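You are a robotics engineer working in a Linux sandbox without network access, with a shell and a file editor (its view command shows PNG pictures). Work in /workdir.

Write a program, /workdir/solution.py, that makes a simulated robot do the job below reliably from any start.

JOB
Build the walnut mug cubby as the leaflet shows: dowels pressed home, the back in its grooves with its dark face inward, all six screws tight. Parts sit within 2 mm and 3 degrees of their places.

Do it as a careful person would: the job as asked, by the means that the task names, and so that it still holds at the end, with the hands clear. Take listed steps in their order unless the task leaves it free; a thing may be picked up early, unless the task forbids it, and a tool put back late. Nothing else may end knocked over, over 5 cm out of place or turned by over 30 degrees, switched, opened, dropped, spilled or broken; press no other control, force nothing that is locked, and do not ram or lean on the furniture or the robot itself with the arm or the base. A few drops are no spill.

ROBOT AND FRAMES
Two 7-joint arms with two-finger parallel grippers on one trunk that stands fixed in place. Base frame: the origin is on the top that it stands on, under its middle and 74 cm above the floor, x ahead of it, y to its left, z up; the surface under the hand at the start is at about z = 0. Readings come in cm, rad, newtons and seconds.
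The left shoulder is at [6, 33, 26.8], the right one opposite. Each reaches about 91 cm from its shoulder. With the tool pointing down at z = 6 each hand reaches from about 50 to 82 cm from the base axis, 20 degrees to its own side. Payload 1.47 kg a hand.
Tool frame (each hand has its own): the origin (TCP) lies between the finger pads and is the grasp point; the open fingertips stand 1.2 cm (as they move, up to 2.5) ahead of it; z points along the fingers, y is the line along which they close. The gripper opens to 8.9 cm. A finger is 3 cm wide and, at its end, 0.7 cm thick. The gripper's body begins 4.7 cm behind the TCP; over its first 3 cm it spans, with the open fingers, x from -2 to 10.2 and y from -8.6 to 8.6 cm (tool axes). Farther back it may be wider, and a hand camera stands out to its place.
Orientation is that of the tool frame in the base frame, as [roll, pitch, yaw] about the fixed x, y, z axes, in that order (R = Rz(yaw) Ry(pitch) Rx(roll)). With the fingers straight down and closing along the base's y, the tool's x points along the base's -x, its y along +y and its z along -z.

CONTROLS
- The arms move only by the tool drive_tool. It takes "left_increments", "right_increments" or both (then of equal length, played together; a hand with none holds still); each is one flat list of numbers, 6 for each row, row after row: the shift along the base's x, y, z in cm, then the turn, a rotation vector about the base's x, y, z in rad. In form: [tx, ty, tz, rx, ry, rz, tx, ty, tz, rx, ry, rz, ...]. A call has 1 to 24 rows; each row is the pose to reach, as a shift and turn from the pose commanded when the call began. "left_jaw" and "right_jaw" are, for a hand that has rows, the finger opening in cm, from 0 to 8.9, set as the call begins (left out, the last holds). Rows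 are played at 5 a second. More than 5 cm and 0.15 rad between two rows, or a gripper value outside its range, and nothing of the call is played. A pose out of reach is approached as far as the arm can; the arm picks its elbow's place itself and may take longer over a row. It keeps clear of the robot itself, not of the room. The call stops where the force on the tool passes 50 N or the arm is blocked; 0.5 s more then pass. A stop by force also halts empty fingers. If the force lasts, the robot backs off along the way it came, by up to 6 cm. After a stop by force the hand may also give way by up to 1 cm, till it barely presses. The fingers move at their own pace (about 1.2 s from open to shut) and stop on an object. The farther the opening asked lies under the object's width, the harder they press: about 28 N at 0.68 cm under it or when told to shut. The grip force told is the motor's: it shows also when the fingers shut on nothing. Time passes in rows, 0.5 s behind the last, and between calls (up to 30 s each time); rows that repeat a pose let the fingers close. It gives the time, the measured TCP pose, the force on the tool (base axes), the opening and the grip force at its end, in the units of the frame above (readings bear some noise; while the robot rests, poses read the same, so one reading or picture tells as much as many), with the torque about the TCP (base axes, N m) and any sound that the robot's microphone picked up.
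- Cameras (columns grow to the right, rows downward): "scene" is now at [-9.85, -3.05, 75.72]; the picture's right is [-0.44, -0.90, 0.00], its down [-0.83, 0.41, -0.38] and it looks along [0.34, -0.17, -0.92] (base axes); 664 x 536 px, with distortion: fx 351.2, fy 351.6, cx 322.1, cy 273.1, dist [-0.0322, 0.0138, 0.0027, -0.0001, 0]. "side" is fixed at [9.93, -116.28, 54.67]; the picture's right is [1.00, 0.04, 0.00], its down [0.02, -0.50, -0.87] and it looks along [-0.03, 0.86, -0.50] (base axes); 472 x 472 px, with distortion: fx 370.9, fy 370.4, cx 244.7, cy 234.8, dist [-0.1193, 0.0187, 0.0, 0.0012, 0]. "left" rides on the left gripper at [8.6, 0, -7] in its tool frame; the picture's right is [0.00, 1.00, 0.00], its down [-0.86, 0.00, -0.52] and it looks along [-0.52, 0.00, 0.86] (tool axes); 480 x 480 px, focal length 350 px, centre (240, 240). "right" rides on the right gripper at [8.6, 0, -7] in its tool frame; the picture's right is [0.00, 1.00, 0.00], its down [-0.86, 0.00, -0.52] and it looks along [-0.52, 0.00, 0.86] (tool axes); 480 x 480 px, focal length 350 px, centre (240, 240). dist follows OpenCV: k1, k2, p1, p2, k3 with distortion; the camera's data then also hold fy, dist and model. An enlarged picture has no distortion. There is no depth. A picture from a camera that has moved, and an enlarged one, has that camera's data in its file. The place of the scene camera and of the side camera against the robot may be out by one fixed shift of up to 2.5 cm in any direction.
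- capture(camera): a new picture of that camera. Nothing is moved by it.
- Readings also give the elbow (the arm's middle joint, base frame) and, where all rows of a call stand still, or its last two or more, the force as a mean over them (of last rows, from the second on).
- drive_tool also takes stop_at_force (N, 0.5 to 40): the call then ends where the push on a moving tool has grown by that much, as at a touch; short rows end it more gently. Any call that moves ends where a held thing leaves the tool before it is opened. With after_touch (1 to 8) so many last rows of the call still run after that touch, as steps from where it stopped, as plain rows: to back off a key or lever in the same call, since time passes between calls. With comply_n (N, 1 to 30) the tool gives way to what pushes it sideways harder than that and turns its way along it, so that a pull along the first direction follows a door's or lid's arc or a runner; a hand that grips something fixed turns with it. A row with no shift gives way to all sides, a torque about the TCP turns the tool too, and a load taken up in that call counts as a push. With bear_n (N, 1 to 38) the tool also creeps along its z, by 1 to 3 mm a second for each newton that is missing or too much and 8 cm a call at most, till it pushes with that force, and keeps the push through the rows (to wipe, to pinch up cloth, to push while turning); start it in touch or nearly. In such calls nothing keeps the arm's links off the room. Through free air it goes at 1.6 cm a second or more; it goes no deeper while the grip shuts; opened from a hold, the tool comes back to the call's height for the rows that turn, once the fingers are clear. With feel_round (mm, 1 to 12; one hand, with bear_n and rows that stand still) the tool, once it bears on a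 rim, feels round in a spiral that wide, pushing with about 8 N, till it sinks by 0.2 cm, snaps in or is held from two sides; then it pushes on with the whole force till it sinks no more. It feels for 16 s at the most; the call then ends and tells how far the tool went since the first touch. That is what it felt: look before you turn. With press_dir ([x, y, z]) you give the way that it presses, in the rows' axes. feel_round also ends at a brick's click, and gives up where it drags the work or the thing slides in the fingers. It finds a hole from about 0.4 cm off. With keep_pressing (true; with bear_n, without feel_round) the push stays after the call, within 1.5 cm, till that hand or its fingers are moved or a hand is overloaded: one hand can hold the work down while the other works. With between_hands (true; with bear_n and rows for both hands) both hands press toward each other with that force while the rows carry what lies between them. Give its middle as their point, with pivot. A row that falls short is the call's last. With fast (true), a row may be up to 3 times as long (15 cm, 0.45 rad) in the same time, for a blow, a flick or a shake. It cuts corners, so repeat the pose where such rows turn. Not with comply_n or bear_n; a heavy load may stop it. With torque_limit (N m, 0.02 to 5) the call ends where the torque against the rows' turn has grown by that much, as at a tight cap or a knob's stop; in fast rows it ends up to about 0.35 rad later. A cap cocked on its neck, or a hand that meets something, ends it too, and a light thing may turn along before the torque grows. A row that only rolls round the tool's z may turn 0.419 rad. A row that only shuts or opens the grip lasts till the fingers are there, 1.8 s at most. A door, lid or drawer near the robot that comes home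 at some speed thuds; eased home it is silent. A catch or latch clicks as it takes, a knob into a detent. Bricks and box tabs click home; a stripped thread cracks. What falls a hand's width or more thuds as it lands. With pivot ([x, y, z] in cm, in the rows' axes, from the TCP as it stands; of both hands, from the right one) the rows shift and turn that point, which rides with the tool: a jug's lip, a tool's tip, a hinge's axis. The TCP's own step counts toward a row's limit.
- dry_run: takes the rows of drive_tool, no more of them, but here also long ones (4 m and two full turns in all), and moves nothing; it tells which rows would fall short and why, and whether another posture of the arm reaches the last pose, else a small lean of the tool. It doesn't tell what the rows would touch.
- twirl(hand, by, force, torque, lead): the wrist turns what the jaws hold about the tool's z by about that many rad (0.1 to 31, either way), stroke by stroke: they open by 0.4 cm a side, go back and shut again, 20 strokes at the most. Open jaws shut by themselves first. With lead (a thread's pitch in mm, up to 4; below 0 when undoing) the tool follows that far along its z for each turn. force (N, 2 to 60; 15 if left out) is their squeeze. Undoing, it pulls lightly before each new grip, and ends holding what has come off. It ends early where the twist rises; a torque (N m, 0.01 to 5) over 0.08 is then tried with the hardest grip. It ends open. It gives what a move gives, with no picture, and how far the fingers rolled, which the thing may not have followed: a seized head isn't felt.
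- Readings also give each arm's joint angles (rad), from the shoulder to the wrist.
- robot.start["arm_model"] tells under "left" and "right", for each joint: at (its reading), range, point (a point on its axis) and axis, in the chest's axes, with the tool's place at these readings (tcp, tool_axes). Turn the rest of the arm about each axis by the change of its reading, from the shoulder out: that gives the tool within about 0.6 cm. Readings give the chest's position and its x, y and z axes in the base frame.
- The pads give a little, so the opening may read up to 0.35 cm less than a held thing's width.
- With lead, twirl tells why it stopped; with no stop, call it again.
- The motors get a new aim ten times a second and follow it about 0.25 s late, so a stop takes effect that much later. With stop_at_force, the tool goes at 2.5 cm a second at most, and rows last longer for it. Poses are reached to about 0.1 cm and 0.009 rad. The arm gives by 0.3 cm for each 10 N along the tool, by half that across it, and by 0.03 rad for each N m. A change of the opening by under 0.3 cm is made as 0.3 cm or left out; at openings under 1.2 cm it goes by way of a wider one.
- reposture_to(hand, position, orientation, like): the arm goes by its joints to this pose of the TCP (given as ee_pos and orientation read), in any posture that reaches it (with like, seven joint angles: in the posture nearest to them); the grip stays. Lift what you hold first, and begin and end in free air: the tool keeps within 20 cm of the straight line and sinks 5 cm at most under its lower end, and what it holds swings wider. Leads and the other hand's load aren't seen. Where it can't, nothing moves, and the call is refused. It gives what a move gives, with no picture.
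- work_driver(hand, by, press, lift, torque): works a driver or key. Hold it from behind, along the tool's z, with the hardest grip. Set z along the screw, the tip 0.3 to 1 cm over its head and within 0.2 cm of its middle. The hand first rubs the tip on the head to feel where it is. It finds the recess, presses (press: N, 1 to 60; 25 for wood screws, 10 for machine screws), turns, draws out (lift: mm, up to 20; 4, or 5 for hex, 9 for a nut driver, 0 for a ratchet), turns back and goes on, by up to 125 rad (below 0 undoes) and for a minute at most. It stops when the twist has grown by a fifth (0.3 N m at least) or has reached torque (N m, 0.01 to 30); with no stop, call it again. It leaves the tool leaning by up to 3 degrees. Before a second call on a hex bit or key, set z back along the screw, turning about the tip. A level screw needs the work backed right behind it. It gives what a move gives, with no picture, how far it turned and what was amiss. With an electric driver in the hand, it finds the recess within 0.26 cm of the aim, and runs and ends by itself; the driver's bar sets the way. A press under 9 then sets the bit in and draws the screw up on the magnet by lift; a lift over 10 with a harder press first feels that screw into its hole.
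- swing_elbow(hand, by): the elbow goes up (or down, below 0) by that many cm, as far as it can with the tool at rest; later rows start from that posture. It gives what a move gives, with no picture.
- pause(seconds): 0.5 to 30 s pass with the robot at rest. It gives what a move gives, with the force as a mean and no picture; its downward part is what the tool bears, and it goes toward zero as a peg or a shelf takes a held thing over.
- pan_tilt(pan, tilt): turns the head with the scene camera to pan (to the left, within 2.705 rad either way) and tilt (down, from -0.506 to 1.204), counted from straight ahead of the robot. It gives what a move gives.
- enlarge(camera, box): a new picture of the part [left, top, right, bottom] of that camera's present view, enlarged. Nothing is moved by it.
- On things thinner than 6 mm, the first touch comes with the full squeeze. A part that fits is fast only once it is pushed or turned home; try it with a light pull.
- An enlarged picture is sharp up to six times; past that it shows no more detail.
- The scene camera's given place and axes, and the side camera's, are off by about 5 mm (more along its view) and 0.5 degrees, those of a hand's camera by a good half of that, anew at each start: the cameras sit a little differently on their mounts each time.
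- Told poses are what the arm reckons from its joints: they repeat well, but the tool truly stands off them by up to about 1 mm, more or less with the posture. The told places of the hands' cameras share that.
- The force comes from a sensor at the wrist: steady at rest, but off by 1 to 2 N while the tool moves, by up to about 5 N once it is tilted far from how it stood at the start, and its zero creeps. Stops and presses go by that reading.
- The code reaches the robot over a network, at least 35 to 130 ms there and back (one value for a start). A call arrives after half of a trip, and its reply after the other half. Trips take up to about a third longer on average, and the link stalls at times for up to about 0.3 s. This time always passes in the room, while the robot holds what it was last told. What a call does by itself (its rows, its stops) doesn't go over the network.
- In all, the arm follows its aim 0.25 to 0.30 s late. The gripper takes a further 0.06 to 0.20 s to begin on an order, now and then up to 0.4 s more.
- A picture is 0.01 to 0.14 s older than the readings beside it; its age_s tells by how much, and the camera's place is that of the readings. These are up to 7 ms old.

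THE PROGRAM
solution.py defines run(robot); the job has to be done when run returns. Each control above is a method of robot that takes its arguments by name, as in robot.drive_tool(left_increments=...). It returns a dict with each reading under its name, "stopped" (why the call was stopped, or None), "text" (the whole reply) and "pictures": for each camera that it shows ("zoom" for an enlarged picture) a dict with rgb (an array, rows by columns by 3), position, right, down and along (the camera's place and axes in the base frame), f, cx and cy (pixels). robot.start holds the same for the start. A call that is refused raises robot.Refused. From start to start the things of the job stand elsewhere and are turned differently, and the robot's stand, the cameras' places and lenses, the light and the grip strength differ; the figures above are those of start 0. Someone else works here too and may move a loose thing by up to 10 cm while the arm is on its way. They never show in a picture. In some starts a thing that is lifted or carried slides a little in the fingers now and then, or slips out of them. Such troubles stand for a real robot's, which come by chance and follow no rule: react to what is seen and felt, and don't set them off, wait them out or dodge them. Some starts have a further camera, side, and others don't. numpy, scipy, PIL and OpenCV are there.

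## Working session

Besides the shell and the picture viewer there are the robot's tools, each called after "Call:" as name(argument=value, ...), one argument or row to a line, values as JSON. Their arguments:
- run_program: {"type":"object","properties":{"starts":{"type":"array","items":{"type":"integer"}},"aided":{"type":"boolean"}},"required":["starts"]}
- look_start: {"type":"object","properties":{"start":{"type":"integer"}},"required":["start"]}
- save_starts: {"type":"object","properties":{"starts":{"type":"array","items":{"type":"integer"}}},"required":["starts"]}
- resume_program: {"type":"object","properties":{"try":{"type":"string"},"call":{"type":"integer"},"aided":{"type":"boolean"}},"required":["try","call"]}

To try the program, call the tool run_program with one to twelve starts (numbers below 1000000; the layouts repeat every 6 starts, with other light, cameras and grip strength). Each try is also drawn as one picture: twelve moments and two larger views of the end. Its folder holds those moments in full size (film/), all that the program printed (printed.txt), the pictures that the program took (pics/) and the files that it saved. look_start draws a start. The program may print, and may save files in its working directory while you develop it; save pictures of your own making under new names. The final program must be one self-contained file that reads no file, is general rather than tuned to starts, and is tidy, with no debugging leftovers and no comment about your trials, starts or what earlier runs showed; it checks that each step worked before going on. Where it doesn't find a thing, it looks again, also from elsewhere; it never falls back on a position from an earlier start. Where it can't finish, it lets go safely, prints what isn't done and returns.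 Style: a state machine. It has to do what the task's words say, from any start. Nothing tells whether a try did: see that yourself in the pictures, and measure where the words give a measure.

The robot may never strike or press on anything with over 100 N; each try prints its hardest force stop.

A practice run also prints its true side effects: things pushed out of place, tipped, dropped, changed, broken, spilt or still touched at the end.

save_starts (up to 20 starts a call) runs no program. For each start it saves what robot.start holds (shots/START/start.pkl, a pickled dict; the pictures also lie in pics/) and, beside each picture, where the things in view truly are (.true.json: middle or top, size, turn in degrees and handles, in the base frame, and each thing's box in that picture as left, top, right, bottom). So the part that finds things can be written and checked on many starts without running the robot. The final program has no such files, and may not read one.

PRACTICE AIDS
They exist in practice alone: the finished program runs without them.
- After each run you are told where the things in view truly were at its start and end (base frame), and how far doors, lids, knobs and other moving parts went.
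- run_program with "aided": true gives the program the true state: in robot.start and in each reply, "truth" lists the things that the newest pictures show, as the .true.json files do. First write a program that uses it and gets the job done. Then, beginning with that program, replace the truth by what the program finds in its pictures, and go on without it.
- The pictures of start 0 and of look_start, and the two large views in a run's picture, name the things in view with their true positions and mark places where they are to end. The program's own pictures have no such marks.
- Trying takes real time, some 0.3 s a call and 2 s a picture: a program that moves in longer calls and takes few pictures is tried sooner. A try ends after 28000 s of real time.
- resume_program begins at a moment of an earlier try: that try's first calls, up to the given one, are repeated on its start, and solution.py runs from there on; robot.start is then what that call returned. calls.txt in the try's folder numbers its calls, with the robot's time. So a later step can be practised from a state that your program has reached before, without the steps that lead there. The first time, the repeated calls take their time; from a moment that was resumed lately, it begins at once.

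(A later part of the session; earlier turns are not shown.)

```bash
cd /workdir/dev; ls; wc -l a_core.py kit.py b_vision.py c_table.py d_job.py
```

```text
a_core.py
b_vision.py
brief.sh
c_table.py
d_job.py
dry.py
dry.sh
e1.py
e2.py
ed.sh
hop.py
hop.sh
kit.py
last.sh
lastv.py
mk.sh
mke2.py
model.py
mont.py
off.py
old
probes.py
strip.py
sub.py
t.py
t.sh
t2.py
t3.py
t4.py
up.txt
xp.py
   608 a_core.py
    69 kit.py
   369 b_vision.py
   243 c_table.py
   814 d_job.py
  2103 total
```

```bash
cd /workdir/dev; cat d_job.py
```

```text
# ---------------------------------------------------------------- the job

class Job(Table):
    """The job's states. Each does one step, checks it and gives the next one; after a Trouble it is tried again."""

    TRIES = 6

    def __init__(self, robot):
        super().__init__(robot)
        self.dowels, self.screws = [], []
        self.part = self.pin = self.hole = self.spot = self.lost = None
        self.holster = self.driver = self.screw_on = self.worked = self.stalled = None
        self.bit_error = np.zeros(3)
        self.visits, self.tries, self.pending, self.checked = Counter(), 0, self.calibrate, ["bottom"]

    @property
    def again(self):
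        return self.tries > 1

    @property
    def nearby(self):
        """No shift for the first two tries, and after those a small one, which is another one each time."""
        return pose(0.16 * (0 * X, 0 * X, X, -X, Y, -Y)[(self.tries - 1) % 6])

    def enter(self, state):
        """Counts the tries at a state since the last progress, and gives up after too many."""
        key = state.__name__, len(self.built), len(self.filled)
        self.visits[key] += 1
        self.tries = self.visits[key]
        return state if self.tries <= self.TRIES else self.give_up

    def next_step(self):
        """Chooses the leaflet's next step."""
        self.checked = list(self.built)
        for self.part in PLACE:
            for self.hole in HOLES.get(self.part, ()):
                if self.hole not in self.filled:
                    return self.fetch_dowel
            if self.part not in self.built:
                return self.fetch_board
        for self.hole in SCREW_HOLES:
            if self.hole not in self.filled:
                return self.fetch_screw if self.main.held else self.fetch_driver
        return self.return_driver if self.main.held else self.finish

    # getting ready

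    def survey(self):
        """Both hands look over the whole table from above."""
        cell = self.cell
        left, right = cell.hands
        cell.boxes["unseen"] = [(pose((45, 0, 10)), (30, 100, 10)), (pose((50, 0, 13.5)), (25, 100, 13.5))]
        for hand in cell.hands:
            hand.jaw(WIDE_OPEN)
            hand.follow([shifted(hand.T, max(40 - hand.T[2, 3], 0) * Z)], 4.5)
        pictures = {left: [], right: []}
        for x, step in ((30, 0), (38, 14), (24, -14)):
            for hand, y in ((left, 66), (right, -2), (right, -34), (right, -66), (left, 34)):
                y = np.clip(y + step, -70, 70)
                hand.travel(viewpoint((x, y, 60), (x, y, 0), X))
                pictures[hand].append(hand.look().picture)
            for hand in cell.hands:
                hand.table_colour = table_colour([hand.view(picture) for picture in pictures[hand]])
            views = [hand.view(picture) for hand in cell.hands for picture in pictures[hand]]
            for thing in SEARCH:
                if thing not in self.place and (thing != "block" or "driver" in self.place):
                    self.search(thing, views, self.place["driver"][:3, 3] if thing == "block" else None, 8.0)
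            if len(self.place) == len(SEARCH):
                break
        else:
            raise Trouble("not found: " + ", ".join(thing for thing in SEARCH if thing not in self.place))
        del cell.boxes["unseen"]
        self.main, self.far = (left, right) if self.place["cubby"][1, 3] > 0 else (right, left)
        self.park(self.far)
        return self.square_up

    def square_up(self):
        """Slides the bottom to the building site under the shut fingertips."""
        hand = self.far if self.main.held else self.main
        for tolerance in np.linspace(0.6, 1.7, 12):
            self.find("cubby")
            spots, misses = self.off_site()
            log("site", self.building_site(), "cubby", self.place["cubby"], misses)
            if misses.max() < tolerance:
                return self.pending
            spot = spots[0] if misses[0] > 2.0 else spots[np.argmax(misses)]
            start, goal = apply(self.place["cubby"], spot), apply(self.building_site(), spot)
            if hand is self.far:
                self.park(self.main)
            inward = unit((hand.base - start) * (1, 1, 0))
            presses = [aimed(start + 0.6 * Z, lean * inward - Z, turn(heading * Z) @ inward) @ pose((0, 0, -TIP))
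                       for lean in (0.2, 0.35, 0.6) for heading in rad((180, 90, -90))]
            ways = [[shifted(press, 4 * Z), press, shifted(press, goal - start)] for press in presses]
            hand.jaw(0)
            above, press, end = ways[hand.choose(ways)]
            hand.travel(above, press, end)
            hand.line(shifted(press, Z))
            if hand.touch(shifted(press, -0.9 * Z), 4):
                hand.drive([hand.aim] * 4 + between(hand.aim, shifted(hand.aim, goal - start), 0.6, 0.1)[:20],
                           bear_n=14, press_dir=floats(-Z))
            hand.rise(6)
            hand.jaw(WIDE_OPEN)
            if hand is self.far:
                self.park(hand)
        raise Trouble("the bottom doesn't come to lie where it can be worked on")

    def calibrate(self):
        """Finds how the main hand's camera sits on its mount, from looks at the bottom from several sides."""
        hand, T, views = self.main, self.place["cubby"], []
        for eye, up in (((0, 0, 36), X), ((13, 0, 30), X), ((3, 17, 30), Y), ((3, -17, 30), -Y)):
            hand.travel(viewpoint(apply(T, eye), apply(T, (0, 0, THICK)), up))
            views.append(hand.look())

        def camera(k):
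            return lambda n: shifted(views[k].told @ moved(np.eye(4), n[3:9]), n[9 + 3 * k:12 + 3 * k])

        sightings = [sighting for k, view in enumerate(views) for sighting in self.sightings("cubby", view, camera(k))]
        fit = Fit(sightings, (1, 1, 0.05, *[0.3] * 3, *[0.006] * 3, *[0.04] * 3 * len(views)), 1.0)
        log("calibration", fit.numbers[:9], fit.supports, fit.doubt[:9])
        if min(fit.supports[::2]) < 0.5:
            return self.square_up
        hand.camera_error = moved(np.eye(4), fit.numbers[3:9])
        self.note("cubby", T @ flat(*fit.numbers[:3]))
        return self.sort_pins

    def sort_pins(self):
        """Tells the screws in the stand from the dowels by their colour."""
        self.find("stand")
        heads = apply(self.place["stand"], [(*pin, SCREW_HEAD) for pin in PINS])
        view = self.main.look(heads)
        redness = sample(view.red, view.project(heads))
        order = np.argsort(redness)
        log("pins", redness)
        if redness[order[6]] - redness[order[5]] < 0.04:
            raise Trouble("the screws can't be told from the dowels")
        self.screws, self.dowels = [PINS[k] for k in order[:6]], [PINS[k] for k in order[6:]]
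        return self.next_step()

    # pressing and feeling with the shut fingertips

    def press_home(self, spot, R, force, sway=None):
        """Presses down on a spot, rocking along `sway`; tells whether it went home."""
        hand, home = self.main, pose(spot, R) @ pose((0, 0, -TIP))
        hand.line(shifted(home, 2.6 * Z))
        hand.jaw(0)
        rest, stalls = hand.force, 0
        hand.touch(shifted(home, -0.3 * Z), 3, 0.3)
        for _ in range(20):
            before, push = hand.T[2, 3], hand.force - rest
            goal = shifted(hand.aim, np.r_[0.035 * push[:2], -np.clip(0.025 * (force + 2 - push[2]), -0.3, 0.6)])
            rows, firm = between(hand.aim, goal, 0.25, 0.1), push[2] > 0.8 * force
            if firm and sway is not None:
                rows += [shifted(goal, np.sin(k * np.pi / 4) * sway) for k in range(1, 17)] + [goal]
            stopped = hand.drive(rows)
            height = hand.T[2, 3] - home[2, 3]
            log("   press", hand.force - rest, "height", height, stopped)
            stalls += firm and hand.T[2, 3] > before - 0.04
            if stopped or height < -0.42 or stalls > (height > 0.05) * 2:
                break
        log("pressed", height, hand.force - rest, stopped)
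        hand.line(shifted(home, 3.5 * Z), 1.0)
        return -0.75 < height < 0.12

    def upright_at(self, point):
        """The tool's pose with the shut fingertips on a point of the cubby."""
        T = self.place["cubby"]
        return aimed(apply(T, point), -Z, T[:3, 0]) @ pose((0, 0, -TIP))

    def height_at(self, point, force, start=1.5):
        """How far above a point of the cubby the shut fingertips meet something, pushing with this force."""
        hand, home = self.main, self.upright_at(point)
        hand.jaw(0)
        hand.travel(shifted(home, (start + 3) * Z), home)
        hand.line(shifted(home, start * Z))
        hand.touch(shifted(home, -0.8 * Z), force, 0.2)
        height = hand.T[2, 3] - home[2, 3]
        log("height", point, height)
        hand.line(shifted(home, (start + 3) * Z))
        return height

    # the dowels

    def fetch_dowel(self):
        hand, stand = self.main, self.place["stand"]
        self.pin = pin = min(self.dowels, key=lambda pin: np.linalg.norm(apply(stand, (*pin, 0)) - hand.base))
        headings = [heading + twist for twist in rad((0, 15, -15)) for heading in self.outward("stand", pin, 4)]
        hand.jaw(1.9)
        grip, _ = self.approach("stand", [flat(*pin, h, DOWEL_TOP - DOWEL / 2) @ DOWEL_GRIP for h in headings], 6)
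        hand.line(drawn_back(grip, 1.8))
        hand.touch(grip, 5)
        if hand.T[2, 3] > grip[2, 3] + 0.35 or not hand.grasp(2 * DOWEL_HALF[0]):
            hand.jaw(1.9)
            hand.line(drawn_back(grip, 6))
            raise Trouble("the fingers don't get the dowel")
        hand.carry(inverse(hand.T) @ grip @ inverse(DOWEL_GRIP), DOWEL_HALF)
        self.dowels.remove(pin)
        hand.follow([shifted(hand.aim, 2.1 * Z), drawn_back(shifted(hand.aim, 2.1 * Z), 4)], 1.0)
        return self.set_dowel

    def set_dowel(self):
        """Feels for the hole with light touches, and puts the dowel in as far as the fingers can push it."""
        hand, hole = self.main, self.hole
        rims = [flat(*hole[:2], heading, THICK + DOWEL / 2) @ inverse(hand.held[0])
                for heading in self.outward("cubby", hole, 12)]
        rim, _ = self.approach("cubby", rims, 4)
        aside = shifted(rim, 1.2 * self.place["cubby"][:3, 0])
        hand.line(shifted(aside, 1.3 * Z))
        hanging = hand.weigh()
        hand.touch(shifted(aside, -0.9 * Z), 4, 0.15)
        face = hand.T[2, 3]
        log("face", face - rim[2, 3])
        for offset in SPIRAL:
            hand.rise(face + 0.5 - hand.aim[2, 3])
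            hand.poise(shifted(rim, (*offset, face + 0.5 - rim[2, 3])), apply(hand.held[0], -DOWEL / 2 * Z))
            hand.touch(shifted(hand.aim, -1.4 * Z), 4, 0.15)
            log("probe", offset, (hand.T - rim)[:2, 3], face - hand.T[2, 3])
            if hand.T[2, 3] < face - 0.3 or self.sticks(hanging):
                break
        else:
            hand.rise(4, 1.0)
            raise Trouble("the dowel doesn't find its hole")
        hand.touch(shifted(hand.aim, (face - 1.4 - hand.T[2, 3]) * Z), 11, 0.1)
        log("pushed", face - hand.T[2, 3])
        self.spot = inverse(self.place["cubby"]) @ pose((*(hand.T @ hand.held[0])[:2, 3], DOWEL_HOME), hand.aim[:3, :3])
        hand.release(2.0)
        hand.rise(2.5)
        return self.press_dowel

    def press_dowel(self):
        if self.again:
            self.approach("cubby", [self.spot @ pose((0, 0, -TIP))], 6)
        spot = self.place["cubby"] @ self.spot
        if not self.press_home(spot[:3, 3], spot[:3, :3], 34 if self.again else 27):
            raise Trouble("the dowel isn't home")
        self.filled.append(self.hole)
        return self.next_step()

    # boards in the hands

    def fetch_board(self):
        hand, part = self.main, self.part
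        thickness = 2 * min(HALF[part])
        self.find("rack")
        hand.jaw(thickness + 1.6)
        _, view = self.approach("rack", [in_rack(part) @ RACK_GRIP[part]], 12)
        grip = self.locate_in_rack(part, view) @ RACK_GRIP[part]
        hand.line(shifted(grip, 5 * Z))
        hand.touch(grip, 6)
        log("at board", hand.T[:3, 3] - grip[:3, 3])
        if hand.T[2, 3] > grip[2, 3] + 0.7 or not hand.grasp(thickness):
            hand.jaw(thickness + 1.6)
            hand.rise(8)
            raise Trouble(f"the fingers don't get the {part}")
        hand.carry(pose(apply(inverse(hand.T), grip[:3, 3]) * (1, 0, 1)) @ inverse(RACK_GRIP[part]), HALF[part])
        self.racked.remove(part)
        self.note("rack")
        return self.lift_board

    def lift_board(self):
        hand = self.main
        others = max(corners(*box)[:, 2].max() for box in self.shapes("rack"))
        for height, pace in ((RACK_FLOOR + 5, 1.0), (others + 4, 2.0)):
            lowest = corners(*self.loads()[0])[:, 2].min()
            hand.rise(max(height - lowest, 0), pace)
        return {"back": self.start_back, "top": self.pass_top}.get(self.part, self.pass_foot)

    def meeting(self, x, y, heading):
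        """A board's pose in the air between the arms, lying flat with its z toward the main arm's side."""
        side = self.main.side
        along, across = (np.array([np.cos(a), side * np.sin(a), 0]) for a in (rad(heading), rad(heading + 90)))
        return pose((x, y * side, 42), np.c_[across, np.cross(along, across), along])

    def hand_over(self, giver, meetings, grip):
        """The giver holds the board at one of the meetings, and the other hand takes it there by this grip."""
        taker = giver.other
        if giver.held:
            if self.again:
                self.park(taker)
            holds = [T @ inverse(giver.held[0]) for T in meetings]
            hold = holds[giver.choose([[T, drawn_back(T, 8)] for T in holds])]
            giver.travel(hold, drawn_back(hold, 8))
            T = giver.T @ giver.held[0] @ grip
            taker.jaw(4.5)
            taker.travel(shifted(drawn_back(T, 8), 7 * Z), drawn_back(T, 8), T)
            views = [taker.look()]
            self.measure_held(giver, views)
            taker.line(drawn_back(giver.T @ giver.held[0] @ grip, 8))
            self.measure_held(giver, views + [taker.look()])
            board, half = giver.T @ giver.held[0], giver.held[1]
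            T = board @ grip
            taker.line(drawn_back(T, 5))
            taker.touch(T, 6)
            log("took", apply(inverse(T), taker.T[:3, 3]), taker.force)
            if np.linalg.norm((taker.T - T)[:3, 3]) > 0.8 or not taker.grasp(THICK):
                taker.jaw(4.5)
                taker.line(drawn_back(T, 8))
                raise Trouble(f"the {taker.name} hand doesn't get the {self.part}")
            taker.carry(inverse(taker.T) @ board, half)
            giver.release(4.5)
        giver.line(drawn_back(giver.aim, 8))

    # the sides and the divider

    def pass_foot(self):
        self.hand_over(self.main, [self.meeting(43, 0, 75), self.meeting(43, -8, 60)], FOOT_GRIP)
        return self.pass_head

    def pass_head(self):
< truncated lines 311-486 >
        hand.touch(self.top_at(-0.45, 0, 0.05), 9, 0.15)
        off = self.measure_top()
        for goal, twist in ((0.2, 0), (-0.35, 0), (0.3, 0.004), (-0.4, -0.004), (0.45, 0), (-0.5, 0.008),
                            (0.5, -0.008), (-0.5, 0)):
            T = turned(hand.aim, (twist - off[5]) * Z, apply(self.place["cubby"], PLACE["top"]))
            hand.touch(shifted(T, axes @ (goal - off[0], -off[1], 0)), 11, 0.1)
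            off = self.measure_top()
            if off[2] < 0.3 and abs(off[4]) < 0.011:
                break
        else:
            raise Trouble("the top's groove doesn't go over the back")
        for _ in range(4):
            if abs(off[1]) < 0.05:
                break
            hand.drive([shifted(hand.aim, axes @ (0, -off[1], 0))] * 3)
            off = self.measure_top()
        hand.release(3.2)
        self.add_part("top")
        return self.leave_top

    def leave_top(self):
        hand = self.far
        if not self.again:
            for T, pace in zip(self.way_out(hand.aim), (0.8, 3, 3)):
                hand.line(T, pace)
        self.park(hand)
        return self.true_top

    def push_flush(self, point, direction):
        """Pushes the top with the side of the shut fingers until these also meet the upright under it."""
        hand, T = self.main, self.place["cubby"]
        direction = T[:3, :3] @ direction
        options = [aimed(apply(T, point) - 1.55 * direction, -Z, s * direction) for s in (-1, 1)]
        ways = [[shifted(flush, 6 * Z - 2 * direction), shifted(flush, -2 * direction), shifted(flush, 0.5 * direction)]
                for flush in options]
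        above, beside, beyond = ways[hand.choose(ways)]
        hand.jaw(0)
        hand.travel(above, beside, beyond)
        if not hand.touch(beside, 5):
            hand.touch(beyond, 5, 0.1)
        hand.line(beside, 1.0)
        hand.line(above)

    def true_top(self):
        """Checks that the top lies flush and down on the uprights, and nudges it where it doesn't."""
        self.main.jaw(WIDE_OPEN)
        if self.again:
            self.find("cubby")
        x, y, yaw = self.measure_laid_top()
        pushes = [((7.5 * np.sign(off), end, TOP), -np.sign(off) * X)
                  for end in (16.2, -16.2) for off in [x - yaw * end] if abs(off) > 0.16 + 0.02 * self.tries]
        pushes += [((0, 17 * np.sign(y), TOP), -np.sign(y) * Y)] * bool(abs(y) > 0.1 + 0.02 * self.tries)
        for point, direction in pushes:
            self.push_flush(point, direction)
        if pushes or self.height_at((4.5, 0, TOP), 12) > 0.12:
            return self.true_top
        return self.next_step()

    # the screws

    def fetch_driver(self):
        """Takes the driver from above, along the way it leans in its hole."""
        hand = self.main
        self.find("block")
        hand.jaw(6.5)
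        self.find_driver()
        T = self.place["driver"]
        if self.holster is None:
            self.holster = inverse(self.place["block"]) @ T
        top, foot = apply(T, DRIVER_TOP * Z), apply(self.place["block"] @ self.holster, BLOCK_TOP / 2 * Z)
        grip = aimed(top, foot - top, T[:3, 0]) @ pose(DRIVER_HOLD * Z)
        hand.travel(drawn_back(grip, 8), grip, shifted(grip, 21 * Z))
        hand.touch(grip, 6)
        if hand.T[2, 3] < grip[2, 3] + 0.5 and hand.grasp(4.2):
            standing = pose((hand.T[2, 3] - DRIVER_TIP) * Z)
            self.driver = self.see_driver(standing, 0.2, 0.002)
            if self.driver is not None:
                self.bit_error = (standing - self.driver)[2, 3] * Z
                log("bit at", self.driver, self.bit_error)
                del self.place["driver"], self.cell.boxes["driver"]
                self.carry_driver(False)
                return self.lift_driver
        hand.jaw(6.5)
        hand.rise(8)
        raise Trouble("the fingers don't get the driver")

    def lift_driver(self):
        hand = self.main
        for height, pace in ((12, 1.0), (21, 3.0)):
            hand.rise(max(height - apply(hand.T, self.tip)[2], 0), pace)
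        return self.next_step()

    @property
    def bit(self):
        """The pose of the driver's bit in the tool's frame."""
        return shifted(self.driver, self.bit_error)

    @property
    def tip(self):
        return self.bit[:3, 3]

    def carry_driver(self, screw_on):
        hand, self.screw_on = self.main, screw_on
        hand.carry(self.driver @ DRIVER_BODY[0], DRIVER_BODY[1])
        balls = ((9, 2.5), (6, 1), (4, 1), (2, 1), (0.5 - SCREW * screw_on, 0.5))
        hand.load = np.r_[hand.load, [(*apply(self.bit, -back * Z), radius) for back, radius in balls]]

    def see_driver(self, expected, shift, tilt):
        waist = apply(self.main.T @ expected, [(2.1, -2.1, -12.5), (2.1, 2.1, -12.5)])
        return driver_pose(self.main.look(), self.main.look(waist), expected, shift, tilt)

    def look_at_bit(self, *points):
        """Sees how the driver lies in the fingers, and whether a screw hangs on it; gives a close view."""
        driver = self.see_driver(self.driver, 0.001, 0.03)
        if driver is None:
            raise Trouble("the driver isn't seen in the hand")
        self.driver = driver
        view = self.main.look([*apply(self.main.T @ self.bit, [-5 * Z, 0 * Z]), *points], 2.2)
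        offset = hanging_screw(view, self.bit)
        if offset is not None:
            self.bit_error = self.bit_error + offset
        log("bit at", self.driver, self.bit_error, offset is not None)
        self.carry_driver(offset is not None)
        return view

    def bit_over(self, thing, point, above, headings=None, roll=0.0):
        """Takes the bit over a point of a thing; gives the pose that the bit is to have there, and a view of both."""
        bit = self.bit
        options = [flat(*point[:2], heading, point[2]) @ aimed((0, 0, 0), -Z, X) @ inverse(bit)
                   for heading in headings or self.outward(thing, point, 8)]
        T, _ = self.approach(thing, options, above, roll)
        return T @ bit, self.look_at_bit(apply(self.place[thing], point))

    def bit_to(self, T, above):
        self.main.poise(shifted(T, above * Z) @ inverse(self.bit), self.tip)

    def lower_bit(self, height, force, pace):
        """Lowers the bit's tip to this height or to a touch; gives the height that it has then."""
        hand = self.main
        hand.touch(shifted(hand.aim, (height - apply(hand.T, self.tip)[2]) * Z), force, pace)
        return apply(hand.T, self.tip)[2]

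    def work_driver(self, **options):
        """Lets the driver work, notes how and where it ended and draws it straight up."""
        hand = self.main
        self.stalled = bool(self.cell.call("work_driver", hand=hand.name, **options)["stopped"])
        hand.aim = self.worked = hand.T
        log("worked", self.cell.reply["stopped"], "bit at", apply(hand.T, self.tip), "yaw", yaw_of(hand.T), hand.q)
        hand.rise(5, 1.0)

    def fetch_screw(self):
        """Draws a screw out of the stand on the bit's magnet; a driver that has shifted much is first gripped anew."""
        slide, tilt = self.tip[2] + DRIVER_HOLD - DRIVER_LENGTH, np.linalg.norm(turn_vector(self.bit[:3, :3]))
        if not -0.4 < slide < 1.3 or tilt > 0.04:
            return self.return_driver
        self.screws.insert(0, self.screws.pop())
        head = (*self.screws[0], SCREW_HEAD)
        T, view = self.bit_over("stand", head, 3.5 + SCREW * self.again, roll=SEEKING_TURN)
        if self.screw_on:
            self.screws.append(self.screws.pop(0))
            return self.drive_screw
        offset = screw_head(view, apply(self.place["stand"], head))
        if offset is None:
            raise Trouble("the screw isn't seen in the stand")
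        self.bit_to(shifted(T, offset) @ self.nearby, 0.55)
        self.work_driver(by=1.0, press=6, lift=20)
        self.look_at_bit()
        if self.screw_on or not self.stalled:
            self.carry_driver(True)
            return self.drive_screw
        return self.return_driver if self.tries == 3 else self.fetch_screw

    def drive_screw(self):
        """Feels the hanging screw into its hole and drives it home."""
        hand = self.main
        T, _ = self.bit_over("cubby", np.add(self.hole, (0, 0, SCREW - RECESS)), 4)
        if not self.screw_on:
            return self.screw_dropped()
        self.bit_to(T @ self.nearby, 0.5)
        depth = T[2, 3] - self.lower_bit(T[2, 3] - 2.3, 4, 0.12)
        log("sunk", depth, hand.force, T[:3, 3] - apply(hand.T, self.tip))
        if depth < 0.55:
            hand.rise(4, 0.5)
            raise Trouble("the screw doesn't find its hole")
        self.work_driver(by=60.0, press=25, lift=4)
        return self.check_screw

    def screw_dropped(self):
        print("A screw is missing from the bit.")
        return self.fetch_screw

    def check_screw(self):
        """A screw is tight when the driver came to a stand with it and its head lies flush in the top."""
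        hole = apply(self.place["cubby"], self.hole)
        view = self.look_at_bit(hole)
        if self.screw_on:
            return self.drive_screw
        ended, height = apply(self.worked, self.tip)[2] - TOP, head_height(view, hole)
        log("head", height, "ended", ended, (hole - apply(self.worked, self.tip)) @ self.worked[:3, :3])
        home = self.stalled and ended < 0.3
        if not home or height is None or height > 0.4:
            T, view = self.bit_over("cubby", self.hole, 8)
            height = head_height(view, T[:3, 3])
            log("head again", height)
            if height is None:
                return self.screw_dropped()
            if not home or height > 0.4:
                self.bit_to(T, height + 1)
                self.lower_bit(TOP - RECESS, 4, 0.15)
                self.main.rise(0.7)
                self.work_driver(by=60.0, press=30, lift=4)
                return self.check_screw
        del self.screws[0]
        self.filled.append(self.hole)
        return self.next_step()

    def return_driver(self):
        """Stands the driver in its hole in the block."""
        hand, hole = self.main, np.r_[self.holster[:2, 3], BLOCK_TOP]
        T, view = self.bit_over("block", hole, 14, [yaw_of(self.holster)])
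        if self.screw_on:
            return self.drive_screw
        self.bit_to(T, 4)
        view = self.look_at_bit(T[:3, 3])
        off = spot_offset(view, T[:3, 3], BLOCK_HOLE, view.grey)
        T = T if off is None else shifted(T, off)
        self.bit_to(T @ self.nearby, 1)
        height = self.lower_bit(DRIVER_TIP - 0.4, 6, 0.4)
        log("holstered", height - DRIVER_TIP, T[:3, 3] - apply(hand.T, self.tip), hand.force)
        if height > DRIVER_TIP + 1:
            hand.rise(14)
            raise Trouble("the driver doesn't go into its hole")
        hand.release(6.5)
        self.driver = None
        self.note("driver", flat(*T[:2, 3], yaw_of(T)))
        hand.rise(9)
        self.find_driver()
        return self.next_step()

    # the end

    def finish(self):
        self.main.jaw(WIDE_OPEN)
        self.park(self.main)
        print("The cubby is built.")

    def recover(self, state, trouble):
        """Gives the state to go on with after a step did not work out."""
        print(f"{state.__name__}: {trouble}")
        log("TROUBLE", state.__name__, trouble, self.cell.reply["stopped"])
        if state == self.give_up:
            return None
        if isinstance(trouble, Astray):
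            self.pending = state
            return self.square_up
        if state == self.square_up and self.again:  # the bottom is worked on where it lies
            return self.pending
        if isinstance(trouble, Lost):
            self.lost = trouble
            return self.trace_lost
        return state

    def trace_lost(self):
        """Goes on with a thing that slipped out over its old place or its new one; the next state checks it there."""
        def over(thing, point):
            return np.linalg.norm((apply(self.place[thing], point) - self.lost.spot)[:2]) < 1.5

        if self.lost.hand is self.main:
            self.main.rise(6)
        if "top" in self.built:
            self.driver = None
            if over("block", self.holster[:3, 3]):
                self.note("driver", self.place["block"] @ self.holster)
                return self.fetch_driver
        elif self.hole not in self.filled:
            if over("stand", (*self.pin, 0)):
                self.dowels.append(self.pin)
                return self.fetch_dowel
            if over("cubby", self.hole):
                self.spot = pose((*self.hole[:2], DOWEL_HOME), (inverse(self.place["cubby"]) @ self.main.aim)[:3, :3])
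                return self.press_dowel
        elif over("rack", in_rack(self.part)[:3, 3]):
            self.racked.append(self.part)
            self.note("rack")
            return self.fetch_board
        elif over("cubby", PLACE[self.part]):
            self.add_part(self.part)
            return {"back": self.seat_back, "top": self.leave_top}.get(self.part, self.press_upright)
        return self.give_up

    def set_down(self, hand):
        """Lays what a hand holds on a free part of the table."""
        ends, ways = sorted(self.place[thing][1, 3] for thing in ("rack", "block")), []
        for pitch in rad((35, 60, 90)):
            for spot in [(x, y, 0) for y in np.linspace(*ends, 7) for x in (20, 34, 48)]:
                away = unit(spot - hand.base)
                T = aimed(spot, np.cos(pitch) * away - np.sin(pitch) * Z, np.cross(Z, away))
                T = shifted(T, (hand.load[:, 3] - apply(T, hand.load[:, :3])[:, 2]).max() * Z)
                ways.append([shifted(T, 2 * Z), T, drawn_back(T, 7)])
        above, low, out = ways[hand.choose(ways)]
        hand.travel(above, low, out)
        hand.touch(shifted(low, -Z), 4)
        hand.release(WIDE_OPEN)
        hand.line(out)

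    def give_up(self):
        """Puts down what the hands hold, takes them clear and tells what is left to do."""
        for hand in self.cell.hands:
            steps = [self.return_driver] * bool(hand.held and self.driver is not None)
            for step in steps + [lambda: hand.held and self.set_down(hand), lambda: self.park(hand)]:
                try:
                    step()
                except (Trouble, self.cell.robot.Refused) as trouble:
                    print(f"While letting go: {trouble}")
        counts = [sum(hole not in self.filled for hole in holes) for holes in (sum(HOLES.values(), []), SCREW_HOLES)]
        parts = ", ".join(part for part in PLACE if part not in self.checked) or "none"
        print(f"Not done: {counts[0]} dowels and {counts[1]} screws; boards not in place: {parts}.")


def run(robot):
    job = Job(robot)
    state = job.survey
    while state:
        state = job.enter(state)
        try:
            state = state()
        except (Trouble, robot.Refused) as trouble:
            state = job.recover(state, trouble)
```

```bash
cd /workdir/dev; sed -n 308,490p d_job.py
```

```text
        return self.pass_head

    def pass_head(self):
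        self.hand_over(self.far, [self.meeting(43, 0, 90), self.meeting(43, -8, 90)], HEAD_GRIP)
        return self.set_upright

    def set_upright(self):
        """Sets a side or the divider on its dowels, and lets go only once it is stuck on them."""
        hand, part, seat = self.main, self.part, pose(PLACE[self.part])
        self.park(self.far)
        aside = shifted(seat, (2.2, 4 * hand.side, 0) if part == "divider" else (0, 5 * np.sign(seat[1, 3]), 0))
        _, view = self.approach("cubby", [aside @ inverse(hand.held[0])], 4.0)
        self.measure_held(hand, [view, hand.look(apply(hand.T @ hand.held[0], np.array(HALF[part]) * (1, 0, -1)), 4)])
        on_dowels = self.place["cubby"] @ shifted(seat, (DOWEL_HOME - THICK) * Z) @ inverse(hand.held[0])

        def sink(x, y):
            T = shifted(on_dowels, self.place["cubby"][:3, :2] @ (x, y))
            hand.line(shifted(T, 1.2 * Z))
            hand.line(shifted(T, 0.5 * Z))
            hand.touch(shifted(T, -1.9 * Z), 9, 0.12)
            depth = T[2, 3] - hand.T[2, 3]
            log("sink", x, y, depth)
            return depth

        hanging = hand.weigh()
        beside_holes = sink(1.0, 0)
        for offset in ((0, 0), (0.13, 0), (-0.13, 0), (0, 0.12), (0, -0.12), (0.26, 0), (-0.26, 0)):
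            if abs(beside_holes) > 0.6:
                break
            hand.rise(0.8)
            deep = sink(*offset) > beside_holes + 0.11
            hand.touch(shifted(hand.aim, -1.6 * Z), 16, 0.12)
            log("second touch", on_dowels[:3, 3] - hand.T[:3, 3])
            deep = deep and on_dowels[2, 3] - hand.T[2, 3] > beside_holes + 0.36
            if deep or self.sticks(hanging):
                hand.release(4)
                self.add_part(part)
                return self.press_upright
        hand.rise(4, 0.5)
        raise Trouble(f"the {part} doesn't go onto its dowels")

    def sticks(self, hanging):
        """Whether a light pull finds more than the force with which the part hung free; if so, it is pushed back."""
        hand = self.main
        hand.drive([shifted(hand.aim, 0.3 * Z)])
        pull = hanging - hand.weigh()
        log("pull", pull, hand.T[2, 3] - hand.aim[2, 3])
        return pull > 1.3 and hand.touch(shifted(hand.aim, -1.6 * Z), 16, 0.12)

    def press_upright(self):
        hand, middle = self.main, (0, PLACE[self.part][1], UPPER)
        hand.rise(max(UPPER + TIP + 3 - hand.T[2, 3], 0))
        if self.again:
            self.approach("cubby", [inverse(self.place["cubby"]) @ self.upright_at(middle)], 8)
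        T = self.place["cubby"]
        if not self.press_home(apply(T, middle), self.upright_at(middle)[:3, :3], 36, 0.6 * T[:3, 0]):
            raise Trouble(f"the {self.part} isn't home")
        self.find("cubby")
        return self.next_step()

    # the back

    def measure_back(self, reach=0.8):
        """How deep the back's left and right corner lie in their grooves."""
        _, y, z = HALF["back"]
        back = self.measure_over(self.main, (0.5, 0.03, 1, 0.003, 0.08, 0.003), reach)
        return UPPER - apply(back, [(0, y, -z), (0, -y, -z)])[:, 2]

    def back_at(self, lead, x, y, z, tilt):
        """The tool's pose with the back's leading corner this far from its groove's mouth, and the other one higher."""
        corner = pose((PLACE["back"][0] + x, lead * (HALF["back"][1] + y), UPPER + z), turn(-lead * tilt * X))
        middle = corner @ pose((0, -lead * HALF["back"][1], HALF["back"][2]))
        return self.place["cubby"] @ middle @ inverse(self.main.held[0])

    def start_back(self):
        """Works the back's lower corners into the grooves, one after the other."""
        hand = self.main
        if self.again:
            hand.rise(max(self.back_at(1, 0, 0, 4, 0)[2, 3] - hand.T[2, 3], 0), 0.5)
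            self.park(self.far)
            self.find("cubby")
        hand.travel(self.back_at(1, 0, 0, 4, 0), self.back_at(1, 0, 0, -14, 0))
        self.watch(self.far, (6.5, 0, 22), [((-14, -8, 44), -X), ((-12, -8, 40), -X)])
        sway = 0.33 * self.place["cubby"][:3, 0]
        for k, x in enumerate((0, 0, 0, 0.1, -0.1, 0.1, -0.1, 0, 0.2, -0.2)):
            lead = (1, -1)[k // 2 % 2]
            self.measure_back(3.0)
            hand.line(self.back_at(lead, x, -0.25, 1.0, 0.03))
            self.measure_back()
            hand.line(self.back_at(lead, x, -0.25, 0.3, 0.03))
            hand.wiggle(self.back_at(lead, x, -0.25, -0.6, 0.035), sway)
            if self.measure_back()[(1 - lead) // 2] > 0.3:
                hand.follow([self.back_at(lead, x, 0.25, -0.6, 0.03)], 0.15)
                for z, tilt in ((-0.75, 0.024), (-0.85, 0.016), (-1.0, 0.009)):
                    hand.wiggle(self.back_at(lead, x, 0.25, z, tilt), sway)
                if self.measure_back(1.5).min() > 0.25:
                    return self.lower_back
            hand.rise(2.5, 0.5)
        raise Trouble("the back doesn't find its grooves")

    def lower_back(self):
        """Leads the back down its grooves as far as the fingers clear the divider, and lets it slide home."""
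        hand = self.main
        self.park(self.far)
        low = self.back_at(1, 0, 0, -14, 0)
        low = shifted(low, (UPPER + TIP + 0.2 - low[2, 3]) * Z)
        for goal in (self.back_at(1, 0, 0, -3, 0), self.back_at(1, 0, 0, -8, 0), low):
            if goal[2, 3] < hand.T[2, 3]:
                hand.touch(goal, 12)
                log("lowering", hand.T[2, 3] - goal[2, 3], hand.force)
        if hand.T[2, 3] > low[2, 3] + 3:
            return self.start_back
        hand.release(1.2)
        self.add_part("back")
        return self.seat_back

    def seat_back(self):
        """Presses the back's upper edge down on both sides of the divider."""
        hand, (x, _, z) = self.main, np.add(PLACE["back"], (0, 0, HALF["back"][2]))
        hand.rise(max(z + TIP + 9 - hand.T[2, 3], 0))
        if self.again:
            self.find("cubby")
        heights = [self.height_at((x, y, z), 16 if self.again else 8, 6.5) for y in (8, -8)]
        if max(heights) > 0.1 or min(heights) < -0.7:
            raise Trouble("the back isn't home")
        return self.next_step()

    # the top

    def pass_top(self):
        """Hands the top over, aslant by its front edge, so that the far hand reaches its place with it."""
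        side, yaw = self.main.side, yaw_of(self.place["cubby"])
        options = [(y, rad(heading) - side * yaw) for y in (-9.3, -11.5) for heading in (59, 56, 63)]
        grips = [aimed((-7.1, y * side, 0), (np.cos(slant), side * np.sin(slant), 0), -X) for y, slant in options]
        best = self.far.choose([self.top_way(grip) for grip in grips], 2.0, alone=True)
        log("top grip", best, options[best])
        meetings = [flat(x, y * side, side * (rad(heading) - options[best][1]), 44)
                    for x, y, heading in ((38, 0, 110), (36, 8, 115))]
        self.hand_over(self.main, meetings, grips[best])
        return self.turn_top

    def turn_top(self):
        self.park(self.main)
        for posture in WRIST_TURN:
            self.far.take_posture(posture)
        return self.lay_top

    def top_at(self, x, y, z):
        return self.place["cubby"] @ pose(np.add(PLACE["top"], (x, y, z))) @ inverse(self.far.held[0])

    def measure_top(self):
        """How far the held top is off its place; the cubby is taken as known, as the top hides it."""
        return difference(pose(PLACE["top"]), self.measure_over(self.far, TOP_SPREAD, 0.5, (1e-4,) * 3))

    def way_out(self, T):
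        """The far hand's way from the top's front edge into free air."""
        return [shifted(drawn_back(T, 6.5), by) for by in ((0, 0, 0), (0, 0, 7), (3, -5 * self.main.side, 11))]

    def top_way(self, grip):
        """The far hand's way to the top's place with this grip, and out again."""
        above = ((-2.5, -3 * self.main.side, 4), (0, 0, 2), (0, 0, 0))
        way = [self.place["cubby"] @ pose(np.add(PLACE["top"], by)) @ grip for by in above]
        return way + self.way_out(way[-1])

    def lay_top(self):
        """Lays the top on the back's edge and slides it on until its groove drops over that."""
        hand = self.far
        if self.again:
            hand.rise(max(self.top_at(0, 0, 4)[2, 3] - hand.T[2, 3], 0), 0.5)
            hand.take_posture(WRIST_TURN[-1])
            self.find("cubby")
            self.park(self.main)
        hand.travel(*self.top_way(inverse(hand.held[0])))
        self.watch(self.main, (0, -1, UPPER), [((4, 2, 55), X), ((4, 4, 55), Y)])
        self.measure_over(hand, TOP_SPREAD, 3.0)
        for z in (2.0, 1.0):
            hand.line(self.top_at(-0.45, 0, z))
            self.measure_top()
        axes = self.place["cubby"][:3, :3]
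        hand.touch(self.top_at(-0.45, 0, 0.05), 9, 0.15)
        off = self.measure_top()
        for goal, twist in ((0.2, 0), (-0.35, 0), (0.3, 0.004), (-0.4, -0.004), (0.45, 0), (-0.5, 0.008),
                            (0.5, -0.008), (-0.5, 0)):
```

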